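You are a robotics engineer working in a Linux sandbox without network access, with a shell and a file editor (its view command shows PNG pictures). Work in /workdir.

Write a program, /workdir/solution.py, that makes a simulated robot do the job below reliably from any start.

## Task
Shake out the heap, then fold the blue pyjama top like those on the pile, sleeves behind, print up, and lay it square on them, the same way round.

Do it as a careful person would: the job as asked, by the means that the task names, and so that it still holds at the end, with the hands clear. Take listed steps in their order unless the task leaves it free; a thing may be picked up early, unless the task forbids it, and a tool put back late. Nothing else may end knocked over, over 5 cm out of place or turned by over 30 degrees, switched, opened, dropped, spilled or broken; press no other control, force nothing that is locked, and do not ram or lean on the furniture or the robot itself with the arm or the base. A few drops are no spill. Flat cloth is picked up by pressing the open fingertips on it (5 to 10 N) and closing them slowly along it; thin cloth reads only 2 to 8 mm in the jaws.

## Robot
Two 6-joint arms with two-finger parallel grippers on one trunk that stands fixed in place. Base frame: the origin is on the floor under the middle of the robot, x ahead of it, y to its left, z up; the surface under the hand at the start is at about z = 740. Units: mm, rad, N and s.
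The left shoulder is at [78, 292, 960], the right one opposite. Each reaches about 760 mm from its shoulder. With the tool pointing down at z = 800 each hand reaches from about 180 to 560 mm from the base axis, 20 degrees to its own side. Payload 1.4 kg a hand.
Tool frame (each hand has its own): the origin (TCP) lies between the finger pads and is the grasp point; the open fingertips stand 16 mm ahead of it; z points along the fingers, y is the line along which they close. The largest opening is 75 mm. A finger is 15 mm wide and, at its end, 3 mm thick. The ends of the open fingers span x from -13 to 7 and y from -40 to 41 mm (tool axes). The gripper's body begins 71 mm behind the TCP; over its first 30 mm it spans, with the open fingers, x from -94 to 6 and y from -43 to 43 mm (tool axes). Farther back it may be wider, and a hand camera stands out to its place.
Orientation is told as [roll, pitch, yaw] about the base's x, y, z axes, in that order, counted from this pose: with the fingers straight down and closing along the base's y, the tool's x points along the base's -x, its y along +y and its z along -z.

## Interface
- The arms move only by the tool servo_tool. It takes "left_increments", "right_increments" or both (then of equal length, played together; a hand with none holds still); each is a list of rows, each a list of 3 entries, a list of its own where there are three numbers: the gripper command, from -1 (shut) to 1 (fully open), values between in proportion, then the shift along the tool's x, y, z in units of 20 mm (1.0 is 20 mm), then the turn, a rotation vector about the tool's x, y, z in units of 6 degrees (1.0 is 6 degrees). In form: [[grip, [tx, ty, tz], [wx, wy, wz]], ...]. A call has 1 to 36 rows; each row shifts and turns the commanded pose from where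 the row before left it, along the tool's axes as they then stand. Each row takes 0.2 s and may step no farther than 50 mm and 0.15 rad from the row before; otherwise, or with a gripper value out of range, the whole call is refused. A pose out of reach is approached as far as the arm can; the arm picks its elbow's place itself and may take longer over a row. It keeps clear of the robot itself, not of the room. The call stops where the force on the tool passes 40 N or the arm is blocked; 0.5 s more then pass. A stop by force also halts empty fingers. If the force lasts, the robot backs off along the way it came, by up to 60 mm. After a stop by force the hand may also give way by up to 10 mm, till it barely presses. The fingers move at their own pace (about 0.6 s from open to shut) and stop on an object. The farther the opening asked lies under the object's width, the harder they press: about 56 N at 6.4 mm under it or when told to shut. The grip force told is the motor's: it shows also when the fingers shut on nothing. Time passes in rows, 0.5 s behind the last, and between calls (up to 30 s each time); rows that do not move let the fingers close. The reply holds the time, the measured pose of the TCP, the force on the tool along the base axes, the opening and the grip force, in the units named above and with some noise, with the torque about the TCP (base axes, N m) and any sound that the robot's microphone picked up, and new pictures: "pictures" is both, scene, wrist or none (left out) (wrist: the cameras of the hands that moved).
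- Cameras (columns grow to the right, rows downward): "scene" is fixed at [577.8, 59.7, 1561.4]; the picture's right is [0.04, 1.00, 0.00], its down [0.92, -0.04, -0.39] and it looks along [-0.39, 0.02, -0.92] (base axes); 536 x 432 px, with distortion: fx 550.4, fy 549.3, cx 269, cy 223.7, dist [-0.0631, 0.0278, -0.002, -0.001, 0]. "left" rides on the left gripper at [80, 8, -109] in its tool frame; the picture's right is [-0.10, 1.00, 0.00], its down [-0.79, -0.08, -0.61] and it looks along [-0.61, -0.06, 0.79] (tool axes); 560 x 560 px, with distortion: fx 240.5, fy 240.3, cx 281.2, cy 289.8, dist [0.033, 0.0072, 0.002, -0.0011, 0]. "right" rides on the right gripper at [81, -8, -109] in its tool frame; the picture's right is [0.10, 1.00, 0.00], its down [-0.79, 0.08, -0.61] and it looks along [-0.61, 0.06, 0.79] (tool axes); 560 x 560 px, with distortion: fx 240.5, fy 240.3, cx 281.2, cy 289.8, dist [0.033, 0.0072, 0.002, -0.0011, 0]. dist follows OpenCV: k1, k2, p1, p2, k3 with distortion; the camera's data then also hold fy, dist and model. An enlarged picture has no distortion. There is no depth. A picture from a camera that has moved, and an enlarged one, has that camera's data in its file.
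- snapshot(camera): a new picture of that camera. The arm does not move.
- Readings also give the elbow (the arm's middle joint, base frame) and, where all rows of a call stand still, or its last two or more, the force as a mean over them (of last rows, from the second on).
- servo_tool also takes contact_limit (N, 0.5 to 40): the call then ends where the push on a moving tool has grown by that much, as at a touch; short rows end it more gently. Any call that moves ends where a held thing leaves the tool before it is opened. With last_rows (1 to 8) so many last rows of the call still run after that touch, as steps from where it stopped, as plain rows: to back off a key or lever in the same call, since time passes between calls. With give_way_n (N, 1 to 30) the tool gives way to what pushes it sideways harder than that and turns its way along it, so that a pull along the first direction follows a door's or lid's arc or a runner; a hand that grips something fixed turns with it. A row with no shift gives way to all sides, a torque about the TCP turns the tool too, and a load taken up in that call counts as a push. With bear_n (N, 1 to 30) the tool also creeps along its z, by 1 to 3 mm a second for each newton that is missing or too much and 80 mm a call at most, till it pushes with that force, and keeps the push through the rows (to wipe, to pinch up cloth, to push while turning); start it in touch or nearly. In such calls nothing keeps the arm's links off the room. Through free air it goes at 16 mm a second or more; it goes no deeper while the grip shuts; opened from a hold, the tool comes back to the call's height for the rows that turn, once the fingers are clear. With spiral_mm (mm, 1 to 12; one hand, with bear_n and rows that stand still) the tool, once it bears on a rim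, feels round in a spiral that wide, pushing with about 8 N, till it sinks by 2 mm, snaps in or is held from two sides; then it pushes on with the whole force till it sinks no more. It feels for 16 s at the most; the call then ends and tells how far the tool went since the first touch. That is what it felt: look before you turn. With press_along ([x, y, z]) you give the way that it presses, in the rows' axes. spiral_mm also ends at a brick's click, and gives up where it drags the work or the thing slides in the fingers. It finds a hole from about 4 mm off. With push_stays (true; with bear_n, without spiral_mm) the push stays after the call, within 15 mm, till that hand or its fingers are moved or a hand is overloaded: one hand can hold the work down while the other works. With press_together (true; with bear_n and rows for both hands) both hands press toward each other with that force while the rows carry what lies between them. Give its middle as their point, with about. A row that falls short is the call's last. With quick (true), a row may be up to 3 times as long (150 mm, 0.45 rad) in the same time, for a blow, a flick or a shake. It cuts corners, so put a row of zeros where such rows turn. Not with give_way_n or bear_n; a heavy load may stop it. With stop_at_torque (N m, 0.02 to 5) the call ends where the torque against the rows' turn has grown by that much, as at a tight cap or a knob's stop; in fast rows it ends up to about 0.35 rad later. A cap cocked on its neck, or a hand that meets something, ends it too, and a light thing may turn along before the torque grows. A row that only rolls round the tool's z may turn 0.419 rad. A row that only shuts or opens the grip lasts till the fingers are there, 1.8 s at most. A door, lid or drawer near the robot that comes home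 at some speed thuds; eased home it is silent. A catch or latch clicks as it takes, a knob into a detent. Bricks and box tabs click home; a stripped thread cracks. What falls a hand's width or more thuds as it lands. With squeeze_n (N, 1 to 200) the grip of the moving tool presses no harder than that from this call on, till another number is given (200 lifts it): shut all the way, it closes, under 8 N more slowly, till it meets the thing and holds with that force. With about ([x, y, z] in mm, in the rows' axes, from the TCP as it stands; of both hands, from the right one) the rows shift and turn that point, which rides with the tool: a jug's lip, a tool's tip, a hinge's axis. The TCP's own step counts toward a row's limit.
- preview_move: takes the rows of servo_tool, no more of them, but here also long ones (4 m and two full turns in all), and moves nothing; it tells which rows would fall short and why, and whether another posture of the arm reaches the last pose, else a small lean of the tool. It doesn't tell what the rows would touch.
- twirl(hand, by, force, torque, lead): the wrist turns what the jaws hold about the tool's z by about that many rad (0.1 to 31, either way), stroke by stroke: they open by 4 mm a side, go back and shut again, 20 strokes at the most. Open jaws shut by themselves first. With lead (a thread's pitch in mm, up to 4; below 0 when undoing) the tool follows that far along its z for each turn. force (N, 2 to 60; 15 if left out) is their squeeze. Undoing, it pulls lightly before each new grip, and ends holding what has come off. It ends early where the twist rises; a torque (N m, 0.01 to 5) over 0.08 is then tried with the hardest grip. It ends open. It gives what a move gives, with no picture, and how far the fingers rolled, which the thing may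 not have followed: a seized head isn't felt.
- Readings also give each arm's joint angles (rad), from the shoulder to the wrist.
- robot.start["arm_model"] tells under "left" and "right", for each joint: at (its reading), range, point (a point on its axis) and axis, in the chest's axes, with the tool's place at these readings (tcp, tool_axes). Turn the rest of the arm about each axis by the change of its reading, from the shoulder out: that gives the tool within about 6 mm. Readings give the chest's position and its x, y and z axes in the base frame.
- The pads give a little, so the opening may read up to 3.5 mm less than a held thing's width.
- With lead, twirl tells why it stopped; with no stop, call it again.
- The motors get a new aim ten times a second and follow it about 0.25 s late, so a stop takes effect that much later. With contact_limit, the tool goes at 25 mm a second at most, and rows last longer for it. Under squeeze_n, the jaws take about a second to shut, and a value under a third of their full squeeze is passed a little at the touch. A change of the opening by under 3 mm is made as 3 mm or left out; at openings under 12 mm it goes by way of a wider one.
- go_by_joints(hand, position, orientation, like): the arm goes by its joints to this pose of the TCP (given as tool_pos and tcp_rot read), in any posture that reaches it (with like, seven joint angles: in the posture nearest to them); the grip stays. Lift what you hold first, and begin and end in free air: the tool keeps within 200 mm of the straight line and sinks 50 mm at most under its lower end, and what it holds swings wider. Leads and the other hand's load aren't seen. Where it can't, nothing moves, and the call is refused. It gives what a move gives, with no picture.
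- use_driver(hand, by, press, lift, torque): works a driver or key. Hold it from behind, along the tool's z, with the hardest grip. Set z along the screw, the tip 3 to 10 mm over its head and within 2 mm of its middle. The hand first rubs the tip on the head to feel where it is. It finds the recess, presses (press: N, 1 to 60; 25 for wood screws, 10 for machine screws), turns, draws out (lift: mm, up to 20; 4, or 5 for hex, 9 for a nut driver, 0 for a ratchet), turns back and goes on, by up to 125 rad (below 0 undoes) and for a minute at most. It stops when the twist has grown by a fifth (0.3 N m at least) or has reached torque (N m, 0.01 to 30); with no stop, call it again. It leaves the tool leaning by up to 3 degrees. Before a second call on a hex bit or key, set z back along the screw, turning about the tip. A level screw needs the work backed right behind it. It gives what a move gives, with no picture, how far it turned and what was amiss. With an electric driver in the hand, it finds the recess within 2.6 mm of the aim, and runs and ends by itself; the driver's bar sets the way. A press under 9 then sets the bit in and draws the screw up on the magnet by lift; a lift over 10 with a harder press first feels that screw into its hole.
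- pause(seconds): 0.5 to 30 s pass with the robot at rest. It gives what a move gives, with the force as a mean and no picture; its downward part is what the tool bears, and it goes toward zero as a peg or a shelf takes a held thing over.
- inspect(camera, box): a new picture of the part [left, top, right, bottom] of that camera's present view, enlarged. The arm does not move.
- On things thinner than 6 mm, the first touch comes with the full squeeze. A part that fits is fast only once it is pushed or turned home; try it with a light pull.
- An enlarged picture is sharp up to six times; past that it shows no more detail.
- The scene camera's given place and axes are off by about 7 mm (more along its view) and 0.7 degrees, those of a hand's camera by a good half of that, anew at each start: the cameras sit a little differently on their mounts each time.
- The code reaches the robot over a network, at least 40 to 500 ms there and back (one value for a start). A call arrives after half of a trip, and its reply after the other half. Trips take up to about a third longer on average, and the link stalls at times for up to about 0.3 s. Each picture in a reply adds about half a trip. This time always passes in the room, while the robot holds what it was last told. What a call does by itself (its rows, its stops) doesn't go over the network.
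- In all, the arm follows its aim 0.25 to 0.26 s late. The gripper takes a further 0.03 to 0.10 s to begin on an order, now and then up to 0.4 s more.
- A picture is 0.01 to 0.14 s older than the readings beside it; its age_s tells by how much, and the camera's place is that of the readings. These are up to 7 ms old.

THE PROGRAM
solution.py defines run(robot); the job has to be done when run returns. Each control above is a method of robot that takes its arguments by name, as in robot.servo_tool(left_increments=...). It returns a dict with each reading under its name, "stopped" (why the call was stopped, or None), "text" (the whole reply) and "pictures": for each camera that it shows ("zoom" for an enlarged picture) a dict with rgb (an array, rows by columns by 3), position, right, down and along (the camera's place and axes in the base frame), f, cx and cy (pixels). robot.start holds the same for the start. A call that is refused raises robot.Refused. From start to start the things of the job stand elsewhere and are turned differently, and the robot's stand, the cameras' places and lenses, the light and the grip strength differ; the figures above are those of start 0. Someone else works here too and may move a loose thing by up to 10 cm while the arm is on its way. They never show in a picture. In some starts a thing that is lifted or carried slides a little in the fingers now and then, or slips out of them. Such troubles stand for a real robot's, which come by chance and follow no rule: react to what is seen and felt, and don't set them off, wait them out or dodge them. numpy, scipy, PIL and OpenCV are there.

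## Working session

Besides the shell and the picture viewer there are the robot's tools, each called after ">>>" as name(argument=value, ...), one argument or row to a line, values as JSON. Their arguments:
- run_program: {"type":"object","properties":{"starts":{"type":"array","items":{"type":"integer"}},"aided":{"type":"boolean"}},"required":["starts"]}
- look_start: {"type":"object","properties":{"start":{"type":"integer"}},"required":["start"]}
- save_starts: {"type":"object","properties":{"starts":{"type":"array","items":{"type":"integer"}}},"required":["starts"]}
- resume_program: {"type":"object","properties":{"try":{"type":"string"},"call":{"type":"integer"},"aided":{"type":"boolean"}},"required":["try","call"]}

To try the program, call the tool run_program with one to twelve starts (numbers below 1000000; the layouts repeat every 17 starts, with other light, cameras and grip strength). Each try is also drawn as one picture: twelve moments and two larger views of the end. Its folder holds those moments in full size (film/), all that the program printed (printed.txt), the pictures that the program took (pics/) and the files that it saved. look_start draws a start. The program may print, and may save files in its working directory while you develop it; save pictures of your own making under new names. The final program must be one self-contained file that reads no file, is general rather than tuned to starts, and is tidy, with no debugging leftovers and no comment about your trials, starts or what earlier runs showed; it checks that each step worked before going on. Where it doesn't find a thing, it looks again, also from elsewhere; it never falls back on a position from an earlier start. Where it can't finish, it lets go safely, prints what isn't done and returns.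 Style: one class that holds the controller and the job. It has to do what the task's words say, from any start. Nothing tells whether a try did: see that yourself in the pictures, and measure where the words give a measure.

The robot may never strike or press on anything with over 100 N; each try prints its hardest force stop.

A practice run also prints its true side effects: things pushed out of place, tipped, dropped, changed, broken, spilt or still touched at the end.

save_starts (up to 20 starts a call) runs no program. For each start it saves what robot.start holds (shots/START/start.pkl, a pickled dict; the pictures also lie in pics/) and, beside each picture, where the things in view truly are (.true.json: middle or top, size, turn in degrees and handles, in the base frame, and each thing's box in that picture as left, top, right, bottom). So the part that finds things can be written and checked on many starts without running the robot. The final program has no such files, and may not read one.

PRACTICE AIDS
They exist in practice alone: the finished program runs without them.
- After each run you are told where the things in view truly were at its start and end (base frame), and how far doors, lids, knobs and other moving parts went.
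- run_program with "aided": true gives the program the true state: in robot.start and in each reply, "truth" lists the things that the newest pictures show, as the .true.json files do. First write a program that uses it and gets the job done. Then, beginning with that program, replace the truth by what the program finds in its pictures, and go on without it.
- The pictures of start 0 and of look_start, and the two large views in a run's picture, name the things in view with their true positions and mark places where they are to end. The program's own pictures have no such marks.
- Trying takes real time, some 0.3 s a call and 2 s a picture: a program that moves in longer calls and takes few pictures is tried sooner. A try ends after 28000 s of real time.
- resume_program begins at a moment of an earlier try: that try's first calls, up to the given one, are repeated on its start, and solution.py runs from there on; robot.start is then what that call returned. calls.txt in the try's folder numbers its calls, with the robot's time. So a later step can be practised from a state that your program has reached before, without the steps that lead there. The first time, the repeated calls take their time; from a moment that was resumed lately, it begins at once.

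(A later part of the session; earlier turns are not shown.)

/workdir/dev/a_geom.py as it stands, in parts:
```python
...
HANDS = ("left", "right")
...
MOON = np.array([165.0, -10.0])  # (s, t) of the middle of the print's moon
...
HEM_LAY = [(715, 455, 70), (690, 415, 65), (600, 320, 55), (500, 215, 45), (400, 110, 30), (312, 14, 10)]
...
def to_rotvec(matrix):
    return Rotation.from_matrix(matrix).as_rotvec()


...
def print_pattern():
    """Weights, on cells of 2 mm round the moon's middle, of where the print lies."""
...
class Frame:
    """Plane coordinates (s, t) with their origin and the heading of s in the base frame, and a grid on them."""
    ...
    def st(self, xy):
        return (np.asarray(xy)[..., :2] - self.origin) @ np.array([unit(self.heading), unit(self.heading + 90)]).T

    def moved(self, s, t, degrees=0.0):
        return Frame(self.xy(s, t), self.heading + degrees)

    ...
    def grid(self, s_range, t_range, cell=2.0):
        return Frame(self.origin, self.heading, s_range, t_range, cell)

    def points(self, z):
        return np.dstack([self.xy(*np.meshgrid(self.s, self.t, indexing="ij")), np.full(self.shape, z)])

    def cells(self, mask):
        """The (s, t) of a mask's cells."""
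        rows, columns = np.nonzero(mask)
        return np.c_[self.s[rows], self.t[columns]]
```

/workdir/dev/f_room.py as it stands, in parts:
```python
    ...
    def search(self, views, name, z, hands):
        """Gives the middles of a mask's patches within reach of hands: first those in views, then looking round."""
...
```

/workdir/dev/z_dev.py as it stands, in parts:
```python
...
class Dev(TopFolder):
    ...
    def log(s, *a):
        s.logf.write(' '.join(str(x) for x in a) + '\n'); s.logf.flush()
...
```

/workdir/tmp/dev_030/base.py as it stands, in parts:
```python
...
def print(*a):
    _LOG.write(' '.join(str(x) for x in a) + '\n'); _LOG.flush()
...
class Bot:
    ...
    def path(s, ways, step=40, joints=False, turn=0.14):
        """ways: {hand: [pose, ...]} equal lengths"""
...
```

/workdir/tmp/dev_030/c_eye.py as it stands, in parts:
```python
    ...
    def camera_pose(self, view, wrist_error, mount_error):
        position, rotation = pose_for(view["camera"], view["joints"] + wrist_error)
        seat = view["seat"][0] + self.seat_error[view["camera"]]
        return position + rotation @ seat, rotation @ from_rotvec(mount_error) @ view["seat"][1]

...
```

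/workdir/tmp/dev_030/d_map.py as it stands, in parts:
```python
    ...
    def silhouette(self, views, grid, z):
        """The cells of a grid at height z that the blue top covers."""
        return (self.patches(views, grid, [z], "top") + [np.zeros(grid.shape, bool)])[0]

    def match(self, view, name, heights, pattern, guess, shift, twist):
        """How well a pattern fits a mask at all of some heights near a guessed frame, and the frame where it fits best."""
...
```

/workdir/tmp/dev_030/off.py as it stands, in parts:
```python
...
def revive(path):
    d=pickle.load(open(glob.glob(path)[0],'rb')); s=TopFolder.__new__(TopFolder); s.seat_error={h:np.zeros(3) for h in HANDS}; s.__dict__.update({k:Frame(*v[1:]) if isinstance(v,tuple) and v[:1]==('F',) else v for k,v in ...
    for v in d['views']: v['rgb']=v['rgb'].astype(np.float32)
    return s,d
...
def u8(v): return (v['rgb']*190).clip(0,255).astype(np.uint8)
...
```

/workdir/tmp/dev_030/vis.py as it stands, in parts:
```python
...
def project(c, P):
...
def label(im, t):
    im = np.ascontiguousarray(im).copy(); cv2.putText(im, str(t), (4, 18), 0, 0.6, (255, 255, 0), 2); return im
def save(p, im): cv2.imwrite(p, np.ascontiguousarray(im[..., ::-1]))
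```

View /workdir/tmp/a.png

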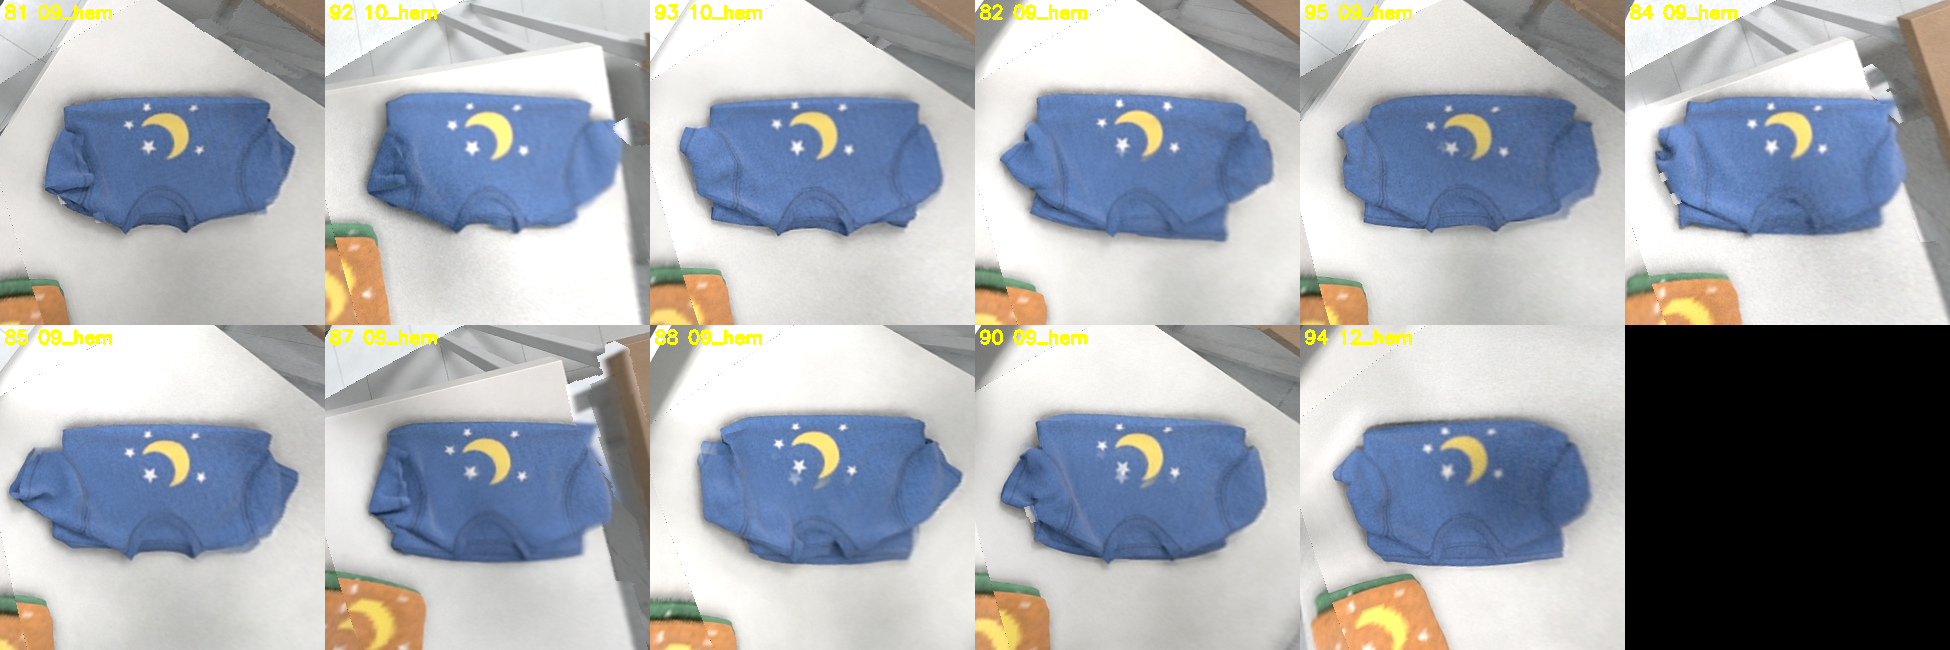

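View /workdir/tmp/b.png

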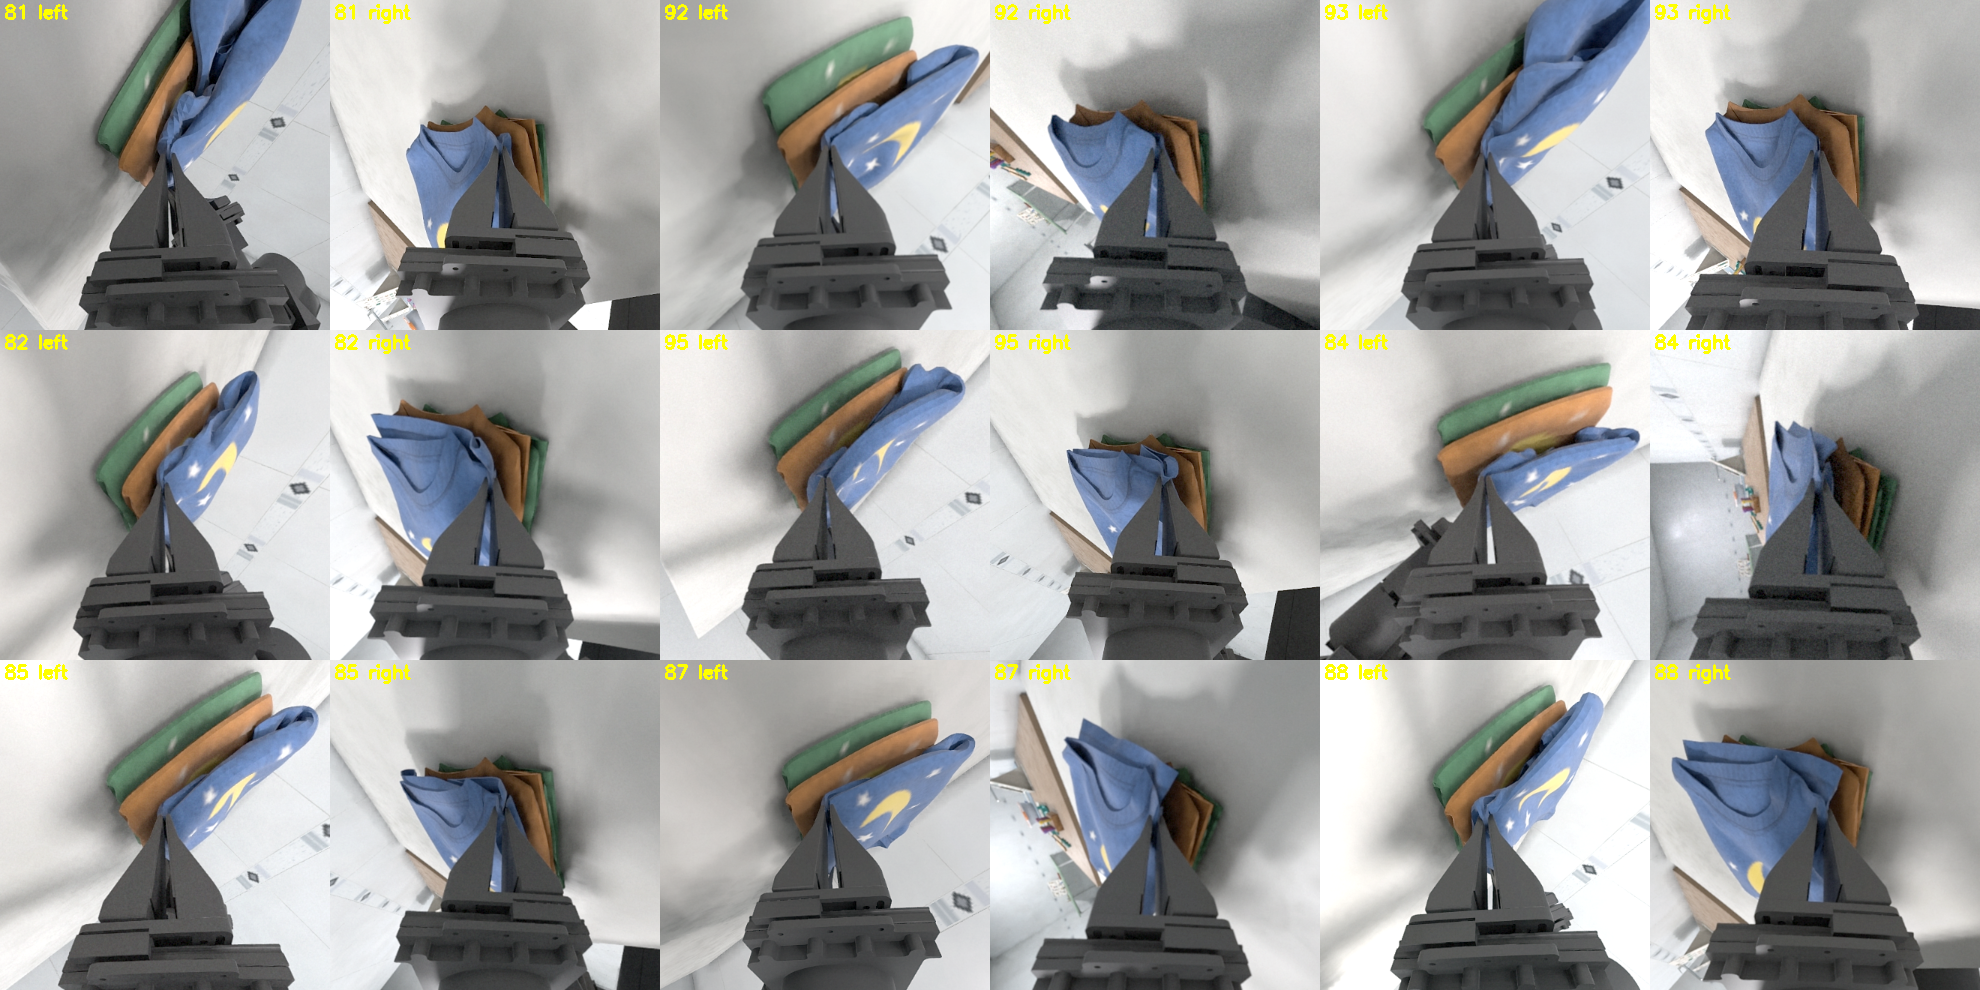

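```bash
cd /workdir; export OMP_NUM_THREADS=1; cat > tmp/hem.py <<'E'
import re,glob,sys,ast,numpy as np
rows=[]
for d in sorted(glob.glob('runs/0[345]*_start*')):
    if int(d[5:8])<int(sys.argv[1]): continue
    try: L=open(d+'/log.txt').read().split('\n')
    except: continue
    i=next((k for k,l in enumerate(L) if re.match(r'LAY |SCORE',l) and 'own' in l),None)
    if i is None: continue
    own=np.array(ast.literal_eval(L[i].split('own ')[1])); top=float(re.search(r'top (\S+)',L[i])[1])
    h=[k for k in range(i) if L[k].startswith('HALF')]
    if not h: continue
    h=h[-1]; T=[l for l in L[:h] if l.startswith('TRUE')][-1]; o=np.array(ast.literal_eval(re.search(r'own (.*) top',T)[1])); neck=re.search(r'neck \[(.*?)\]',T)[1].split()
    ln=float(L[h].split()[2]); g=[re.search(r'\| r \[(.*?)\] e\[(.*?)\] F\[(.*?)\] g(\S+)',l) for l in L[h:i]]; g=[(x[1].split()[2],x[2],x[3].split()[2],float(x[4])) for x in g if x]
    g=[x for x in g if x[3]<12]; sh=[l for l in L[h:i] if l.startswith('shift right')]
    hem=o[:2][np.argsort(o[:2,1])]; hs=np.interp(86,hem[:,1],hem[:,0])
    print(d[5:].replace('_start',' '),'DROP' if own[:2,0].min()<20 else '    ','own',own[:2,0],'top',int(top),'L',int(ln),'hem',int(hs),'in',int(np.clip(2*ln-416,26,50)+20-hs),'gaps',[x[3] for x in g[:3]],'F',g[0][2],'e',g[0][1],'thin' if any(l.startswith('thin') for l in L[h:i]) else '',sh[0].split(']')[1] if sh else '')
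E
python3 tmp/hem.py 38 | cut -c1-150
```

```text
038 22      own [129 111] top 825 L 207 hem 20 in 25 gaps [4.3, 4.3, 4.3] F 7 e  7 10 28   [ 3.4 -0.7
039 24      own [102 102] top 830 L 217 hem 37 in 8 gaps [4.5, 4.2, 4.2] F 7 e  7  9 28   [1.5 1.4
040 34      own [ 80 101] top 819 L 212 hem 15 in 30 gaps [4.3, 4.0, 4.0] F 6 e  8 11 28   [-6.4 -3.7
040 36      own [129 119] top 836 L 211 hem 5 in 40 gaps [6.5, 6.1, 6.1] F 8 e 16 10 27   [ 2.1 -1.2
040 37      own [132  85] top 819 L 204 hem 40 in 5 gaps [7.8, 7.0, 7.0] F 7 e 18 12 29   [-1.3 -5.5
040 38      own [ 98 105] top 817 L 210 hem 35 in 10 gaps [6.2, 3.8, 3.8] F 7 e  7  9 29   [ 3.1 -1.2
040 39      own [124 105] top 818 L 209 hem 17 in 28 gaps [4.8, 4.6, 4.6] F 6 e  9 10 29   [ 2.7 -1.5
040 40      own [ 79 106] top 829 L 214 hem 15 in 30 gaps [5.2, 4.8, 4.8] F 7 e 11  9 29   [-2.  -3.5
040 41      own [105  97] top 830 L 218 hem 23 in 22 gaps [3.4, 5.0, 4.8] F 6 e  6 10 28 thin  [ 3.2 -1.6
040 42      own [101 104] top 834 L 211 hem 46 in 0 gaps [5.0, 4.9, 4.9] F 7 e  5 10 28   [-0.9 -1.2
040 44      own [68 97] top 839 L 214 hem 35 in 10 gaps [2.7, 6.7, 6.1] F 6 e 10 12 29 thin  [-4.5 -6.4
040 45      own [103 101] top 822 L 210 hem 43 in 2 gaps [5.0, 5.0, 5.0] F 8 e  6  6 29   [ 9.2 -1.1
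040 46      own [111 117] top 823 L 214 hem 18 in 27 gaps [4.9, 4.6, 4.6] F 8 e 11 10 29   [ 4.2 -1.6
043 51      own [ 90 101] top 838 L 211 hem 10 in 35 gaps [3.6, 5.0, 4.8] F 6 e  8  8 29 thin  [-10.9  -8. 
043 52      own [96 91] top 831 L 215 hem 18 in 27 gaps [6.2, 4.9, 4.7] F 8 e  7  0 17   [-4.2 -7.2
043 53      own [109  81] top 820 L 222 hem 37 in 10 gaps [7.6, 7.2, 7.2] F 8 e  9 10 27   [ 0.8 -1. 
043 54      own [114  93] top 837 L 203 hem 23 in 22 gaps [6.1, 4.5, 4.5] F 8 e 12 11 29   [-0.4 -9.1
043 55      own [92 96] top 836 L 213 hem 37 in 8 gaps [4.3, 4.0, 4.0] F 7 e  6  9 28   [ 0.8 -3.3
043 56      own [102 106] top 820 L 205 hem 21 in 25 gaps [5.7, 5.3, 5.3] F 6 e  8 11 29   [ 5.1 -2.9
043 58      own [88 90] top 825 L 217 hem 26 in 19 gaps [3.6, 6.2, 6.0] F 7 e  7 10 29 thin  [ 2.5 -0.8
043 59      own [90 83] top 835 L 217 hem 23 in 22 gaps [4.3, 4.3, 4.3] F 7 e  6  9 28   [-1.3 -0.4
043 60      own [100 105] top 827 L 203 hem 1 in 44 gaps [3.4, 4.9, 3.4] F 5 e  7 12 28 thin  [-3.2 -0.8
043 61      own [87 92] top 823 L 215 hem 15 in 30 gaps [4.8, 4.2, 4.2] F 7 e  7  9 29   [-4.5 -7.2
043 65      own [129 106] top 824 L 210 hem 37 in 8 gaps [4.8, 4.8, 4.8] F 6 e 10 11 28   [-0.2 -1.2
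043 66      own [102  91] top 831 L 211 hem 29 in 16 gaps [4.1, 3.8, 3.8] F 7 e 10 11 28   [-13.7 -11.4
047 68      own [127 102] top 820 L 215 hem 25 in 21 gaps [4.9, 3.8, 3.8] F 7 e 10  9 28   [-6.3 -4.7
047 69      own [119 102] top 826 L 210 hem 11 in 34 gaps [6.4, 6.1, 4.8] F 9 e 13  1 16   [ -4.6 -11. 
047 70      own [121 112] top 817 L 211 hem 20 in 25 gaps [5.2, 4.8, 4.8] F 8 e  6  5 29   [4.  0.9
047 71      own [122 103] top 820 L 201 hem 1 in 44 gaps [6.6, 5.9, 5.9] F 8 e  9  8 28   [ 0.1 -5.2
047 72      own [87 80] top 817 L 213 hem 47 in -1 gaps [3.8, 3.6, 3.6] F 6 e  7  9 28   [ 1.  -2.8
047 73      own [98 94] top 821 L 212 hem 32 in 13 gaps [4.2, 4.0, 4.0] F 7 e  8  9 27   [ 3.8 -0.3
047 74      own [ 92 102] top 827 L 213 hem 30 in 15 gaps [5.8, 5.8, 5.8] F 7 e  5  8 29   [ 0.8 -0.8
047 76      own [123 103] top 817 L 209 hem 27 in 18 gaps [8.0, 7.3, 7.3] F 5 e 10 10 29   [-0.5 -3.6
047 77      own [125 106] top 819 L 213 hem 13 in 32 gaps [7.1, 6.7, 6.7] F 6 e  9 10 28   [-2.5 -2.8
047 78      own [107 114] top 824 L 214 hem 30 in 15 gaps [3.2, 3.0, 2.9] F 7 e  7 10 29   [-2.  -2.7
047 79      own [118  91] top 814 L 204 hem 41 in 4 gaps [6.3, 4.4, 4.4] F 7 e  7  8 28   [13.3 -0.1
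047 80      own [97 90] top 815 L 216 hem 32 in 13 gaps [6.5, 4.0, 4.0] F 7 e  7  6 29   [ 7.3 -3.4
050 81 DROP own [ -23 -103] top 836 L 216 hem 56 in -10 gaps [3.0, 3.0, 3.0] F 7 e  6 10 28   [-3.1 -1. 
050 82      own [75 78] top 832 L 209 hem 26 in 19 gaps [4.2, 3.9, 3.9] F 8 e  9 10 28   [-0.3 -1.7
050 84      own [116 104] top 823 L 214 hem 17 in 28 gaps [5.4, 5.4, 5.4] F 10 e  6  3 24   [ 2.5 -6.3
050 85      own [108  99] top 820 L 211 hem 35 in 10 gaps [6.5, 6.1, 6.1] F 7 e  8 10 29   [-4.4 -2.8
050 87      own [105  90] top 819 L 216 hem 7 in 38 gaps [5.4, 5.1, 5.1] F 9 e  9  7 29   [ 4.  -2.1
050 88      own [87 61] top 820 L 209 hem 40 in 6 gaps [8.1, 7.4, 7.4] F 8 e 17 12 29   [ 0.3 -8.5
050 90      own [87 94] top 815 L 211 hem 33 in 12 gaps [4.5, 4.2, 4.2] F 8 e 12 10 29   [ 1.5 -5.5
050 92      own [88 43] top 826 L 220 hem 52 in -6 gaps [4.3, 4.3, 4.3] F 7 e  8 10 29   [-0.9 -0.6
050 93 DROP own [-29 -59] top 831 L 212 hem 36 in 9 gaps [4.2, 4.2, 4.2] F 8 e  1  8 28   [-0.  -1.5
050 94      own [91 94] top 823 L 213 hem 27 in 18 gaps [4.3, 4.3, 4.3] F 5 e  8 12 29   [ 1.6 -3.5
050 95      own [ 74 101] top 832 L 219 hem 30 in 15 gaps [4.0, 3.6, 3.6] F 8 e  8  9 28   [-5.2 -5.9
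```

```bash
cd /workdir; export OMP_NUM_THREADS=1; cat > tmp/hem2.py <<'E'
exec(open('/workdir/dev/off.py').read())
R=[]; ims=[]
for dd in sorted(glob.glob('runs/04[037]_start*')+glob.glob('runs/050_start*')):
    fs=sorted(glob.glob(dd+'/*_hem.pkl'))
    if not fs or not glob.glob(dd+'/*_end.pkl'): continue
    s,d=revive(fs[-1]); F=Frame(*d['frame']); g=F.grid((-60,280),(-260,260)); m=s.silhouette(d['views'],g,748); c=g.cells(m)
    o=F.st(np.array(d['truth']['blue']['own_corners']))[:2]; o=o[np.argsort(o[:,1])]
    prof=[c[np.abs(c[:,1]-t)<3,0].min(initial=200) for t in (86,100,110,120,130,140)]
    L=[c[np.abs(c[:,1]-t)<5,0].max(initial=0) for t in (-86,86)]
    R.append([*o.ravel(),*prof,*L]); print(dd[5:],np.array(R[-1]).round().astype(int))
    if o[1,0]>42 or '93' in dd:
        v=d['views']; gg=F.grid((-30,130),(20,240),0.7); im=np.hstack([cv2.remap(x['rgb'],*s.project(x,gg.points(748)),cv2.INTER_CUBIC)[::-1,::-1] for x in v]); im=(im.clip(0,2)**0.7*255).clip(0,255).astype(np.uint8).copy()
        cv2.circle(im,(int((240-o[1,1])/0.7),int((130-o[1,0])/0.7)),3,(255,0,0),1); cv2.circle(im,(int((240-86)/0.7),int((130-46)/0.7)),3,(0,255,0),1); ims.append(label(im,dd[5:]))
R=np.array(R); print(R.mean(0)); print(R.std(0)); save('tmp/a.png',grid(ims,3))
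E
python3 tmp/hem2.py
```

```text
040_start34 [  36 -148    9  154   16   12   12   12   16   14  212  210]
040_start36 [  -9 -154   10  152    4    6    8    8    8   10  208  212]
040_start37 [  21 -164   42  112   10   26   38   44   54   64  206  204]
040_start38 [  60 -140   27  162   14   18   20   20   24   22  208  212]
040_start39 [  -4 -149   22  131   14   20   24   26   26   32  208  210]
040_start40 [  11 -155   17  153    4    6    8   10   14   14  214  212]
040_start41 [   6 -141   31  176   18   20   22   22   22   24  216  220]
040_start42 [  69 -163   40  151   18   24   24   24   26   26  212  210]
040_start44 [  46 -144   33  151   12   14   16   18   22   40  214  214]
040_start45 [  45 -172   43  119   14   14   20   22   34   48  214  204]
040_start46 [  43 -156   13  139   14   14   14   14   14   14  214  212]
043_start51 [  -4 -141   16  169    4    6   10   12   12   14  208  212]
043_start52 [  51 -106   12  124    2    4    6    8    8   44  216  212]
043_start53 [  33 -161   38  115   14   20   28   36   48   58  218  216]
043_start54 [   2 -127   30  147   12   16   20   26   30   70  190  210]
043_start55 [  44 -113   35  161   18   22   28   28   30   28  212  212]
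043_start56 [  21 -143   21  149   12   14   16   18   20   24  202  208]
043_start58 [   5 -145   35  172   14   18   24   26   30   34  216  216]
043_start59 [  28 -166   23  133    2    4    4    6   10   14  216  214]
043_start60 [  31 -157   -4  134  -16  -20  -16  -10  -10   -4  204  202]
043_start61 [   5 -138   19  173   12   14   14   16   16   16  214  214]
043_start65 [  44 -155   37  126   14   16   18   20   22   24  206  214]
043_start66 [  13 -150   33  137    8   16   20   26   32   46  210  206]
047_start68 [  25 -158   25  148   12   12   14   20   24   26  216  212]
047_start69 [  24 -135    8  148    0    2    4   -2   -2    0  212  202]
047_start70 [   4 -164   24  133    0    6   10   14   16   36  212  210]
047_start71 [  -3 -108    3  144   -2   -2   -4   -8  -10    2  200  202]
047_start72 [  67 -121   40  160   16   24   26   28   28   30  212  214]
047_start73 [  28 -151   33  127   18   20   20   22   26   38  210  212]
047_start74 [  34 -144   30  148    2    6   10   12   16   20  212  212]
047_start76 [  69 -122   18  132   22   24   22   20   18   18  206  210]
047_start77 [   6 -149   14  103    0    0    0    4   18   44  212  214]
047_start78 [  33 -123   30  167    4    4    6    8   12   16  214  212]
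047_start79 [  18 -140   46  133   16   18   22   22   22   24  200  210]
047_start80 [  28 -159   33  143   20   24   26   26   28   28  216  214]
050_start81 [  68 -149   53  165   20   20   28   30   34   38  216  212]
050_start82 [  -3 -149   36  163   12   14   16   18   20   24  204  214]
050_start84 [  18 -140   17  174   14   16   16   16   16   16  214  216]
050_start85 [  40 -139   34  162   18   18   18   18   18   18  210  210]
050_start87 [   4 -149    8  146    2    6    6    8    8   12  214  214]
050_start88 [  14 -142   40   69   20   32   38   44   50   58  208  208]
050_start90 [  32 -139   34  166   22   24   26   30   32   34  208  214]
050_start92 [  29 -140   60  153   22   28   32   36   38   42  216  222]
050_start93 [  11 -164   43  151   14   16   18   18   22   22  214  210]
050_start94 [   8 -162   31  124    6    6    6    8   12   18  216  210]
050_start95 [  58 -147   22  161   12   14   14   14   14   16  218  216]
[  26.2 -145.3   27.4  145.    11.    13.8   16.3   18.2   21.    27.3  210.8  211.4]
[21.5 15.1 13.3 20.9  7.8  9.3 10.4 11.3 12.8 16.1  5.5  4.1]
```

View /workdir/tmp/a.png

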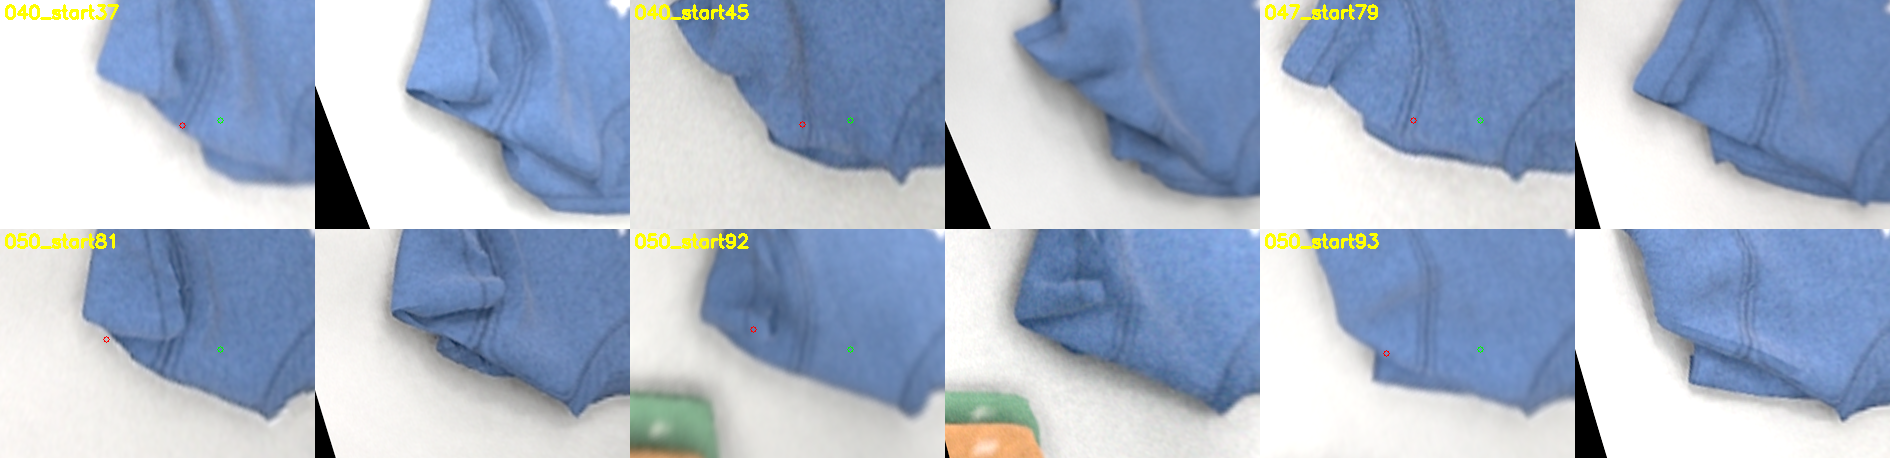

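```bash
cd /workdir; export OMP_NUM_THREADS=1; grep -E "LAYOUT|hem \[|FLAT|HALF|SETBACK|missed|^cuffs|^shift" runs/050_start86/log.txt | cut -c1-170; python3 dev/st.py 050 86 'cuffs,flap,flat,hem' 2 7
```

```text
LAYOUT (array([ -96., -835.]), -15) (array([ 476., -250.]), 8) (array([ 446., -114.]), -52) (array([ 432., -390.]), -78) [345, -267, 813, 971]
cuffs [[396.0, -220.0], [384.0, -450.0]]
shift left [13.  3.] [11.6 -1.5] 0.91
shift right [-11.  -6.] [-8.7 -3.7] 0.96
hem [[611.0, 138.0], [601.0, -151.0]] 290
shift left [24.  4.] [22.8  7.3] 0.93
shift right [  5. -12.] [ 7.1 -7.3] 0.95
FLAT -171 s 17.0 408.0 sides [-146.4  149.1]
shift left [-1. -4.] [10.4  0. ] 0.97
shift right [-4. -9.] [-9.3 -7. ] 0.92
HALF L 209 skew -6.3 packet [   5. -131.] [214. 173.] body 5.0
SETBACK the fold across the top is not straight
cuffs [[570.0, -63.0], [284.0, -187.0]]
shift left [24.  5.] [15.4 10.2] 0.96
shift right [-8. -5.] [-5.8 -4.8] 0.92
hem [[581.0, 187.0], [649.0, -97.0]] 292
shift left [ 7. -2.] [5.6 0.9] 0.92
shift right [  3. -16.] [-2.7 -8.8] 0.95
FLAT -151 s 99.0 484.0 sides [-120.   181.1]
SETBACK the top does not lie flat
cuffs [[548.0, -72.0], [598.0, -382.0]]
shift left [17.  2.] [17.   0.3] 0.91
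shift right [ -2. -16.] [  2.  -11.6] 0.94
missed ['left']
missed ['left']
missed ['left']
SETBACK a pinch finds no cloth
cuffs [[496.0, -168.0], [442.0, -432.0]]
shift right [ 2. -1.] [ 1.6 -1.1] 0.98
cuffs [[358.0, -135.0], [478.0, -407.0]]
shift left [1. 1.] [0.9 0.5] 0.94
shift right [-9. -6.] [-8.2 -4. ] 0.96
hem [[497.0, 205.0], [557.0, -44.0]] 256
SETBACK the hem does not lie free
cuffs [[307.0, -95.0], [337.0, -443.0]]
shift left [-10.  -6.] [-8.3 -3.8] 0.96
shift right [-7. -6.] [-5.7 -4.3] 0.92
hem [[481.0, 220.0], [556.0, -25.0]] 256
SETBACK the hem does not lie free
cuffs [[388.0, -39.0], [342.0, -433.0]]
shift left [ 3. -2.] [ 2.7 -2.2] 0.97
shift right [-12.  -7.] [-9.4 -4.8] 0.86
hem [[537.0, 180.0], [521.0, -141.0]] 321
shift left [20.  4.] [20.1  3.6] 0.95
shift right [ 3. -9.] [ 2.2 -5.7] 0.96
FLAT -144 s 170.0 591.0 sides [-115.8  178.6]
SETBACK the top does not lie flat
cuffs [[261.0, -123.0], [411.0, -451.0]]
shift left [-3.  5.] [-3.3  4.1] 0.95
shift right [ -5. -18.] [ -4.3 -13.4] 0.99
hem [[638.0, 139.0], [674.0, -157.0]] 298
shift left [24.  2.] [20.   9.1] 0.91
shift right [  0. -12.] [-4.4 -5.1] 0.92
FLAT -153 s 91.0 500.0 sides [-180.4  139.9]
SETBACK the top does not lie flat
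```

View /workdir/tmp/a.png

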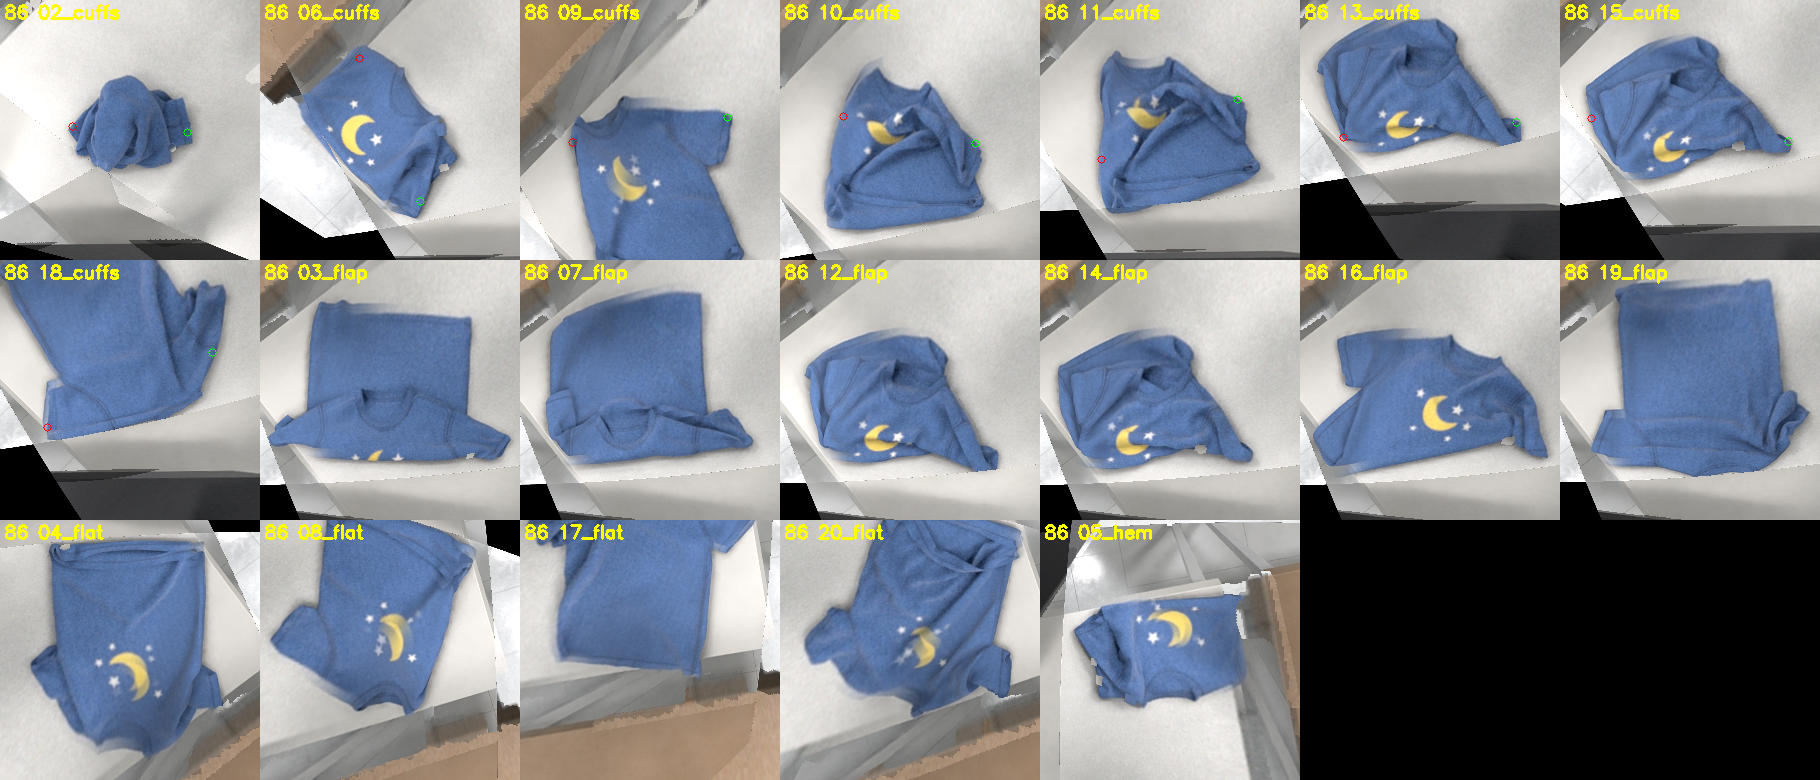

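```bash
cd /workdir; export OMP_NUM_THREADS=1; grep -E "^TRUE|^PILE" runs/050_start86/log.txt | cut -c1-150; cat > tmp/p86.py <<'E'
exec(open('/workdir/dev/off.py').read())
ims=[]
for f in sorted(glob.glob('runs/050_start86/*_flat.pkl'))[:2]+glob.glob('runs/050_start86/*_hem.pkl'):
    s,d=revive(f); flat='flat' in f; guess=s.spread_at.moved(HEM_LAY[-1][0]+405,0,180) if flat else s.halve_at.moved(228,0,180)
    print(f,{h:np.degrees(s.wrist_error[h][3:]) for h in HANDS},s.seat_error,s.room_yaw)
    for v in d['views']:
        sc,F=s.match(v,'print',[746],print_pattern(),guess.moved(*MOON),120,30); r0=s.camera_pose(v,s.wrist_error[v['camera']],s.mount_error[v['camera']])[1]
        print(' ',v['camera'],round(sc,2),F.origin,round(F.heading),'refined by',np.degrees(to_rotvec(v['rotation']@r0.T)),len(v['lines'][2]))
        ims.append(label(u8(v),os.path.basename(f)+v['camera']))
save('tmp/a.png',grid(ims,4))
E
python3 tmp/p86.py
```

```text
PILE right true [ -82. -829.] -17.0 seen [-11.6  -9.4] 2 green [-4.4  0.7] -2.0
TRUE neck [26. 17.] own [[408, -142], [416, 140], [175, 196], [124, -170]] top 777.0
TRUE neck [13.  0.] own [[62, -132], [33, 132], [143, 184], [113, -144]] top 782.0
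TRUE neck [122.   4.] own [[349, -122], [464, 87], [222, 232], [241, -6]] top 781.0
TRUE neck [605.  30.] own [[174, -94], [204, 168], [467, 237], [494, -207]] top 773.0
TRUE neck [134.  31.] own [[413, -216], [495, 6], [223, 208], [133, -180]] top 777.0
runs/050_start86/04_flat.pkl {'left': array([-2.5,  2.4,  3.6]), 'right': array([ 1.1, -0.8, -1.4])} {'left': array([ 0.2, -1.1, -4.4]), 'right': array([-3.4,  2.9,  5.6])} 45.621347304941764
  left 0.87 [ 536.6 -214.4] 189 refined by [ 0.5 -0.2  0.1] 114
  right 0.89 [ 517.1 -223.4] 189 refined by [-0.  -0.  -0.1] 119
runs/050_start86/08_flat.pkl {'left': array([-2.5,  2.4,  3.6]), 'right': array([ 1.1, -0.8, -1.4])} {'left': array([ 0.2, -1.1, -4.4]), 'right': array([-3.4,  2.9,  5.6])} 45.621347304941764
  left 0.44 [ 481.6 -184.9] 202 refined by [ 0.3 -0.3 -0.1] 124
  right 0.8 [ 594.3 -112.2] 217 refined by [-0.2  0.1 -0. ] 118
runs/050_start86/05_hem.pkl {'left': array([-2.5,  2.4,  3.6]), 'right': array([ 1.1, -0.8, -1.4])} {'left': array([ 0.2, -1.1, -4.4]), 'right': array([-3.4,  2.9,  5.6])} 45.621347304941764
  left 0.8 [419.3 -55.5] 125 refined by [ 0.2 -0.1 -0. ] 154
  right 0.84 [406.7 -53.6] 124 refined by [ 0.  -0.2 -0.1] 107
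```

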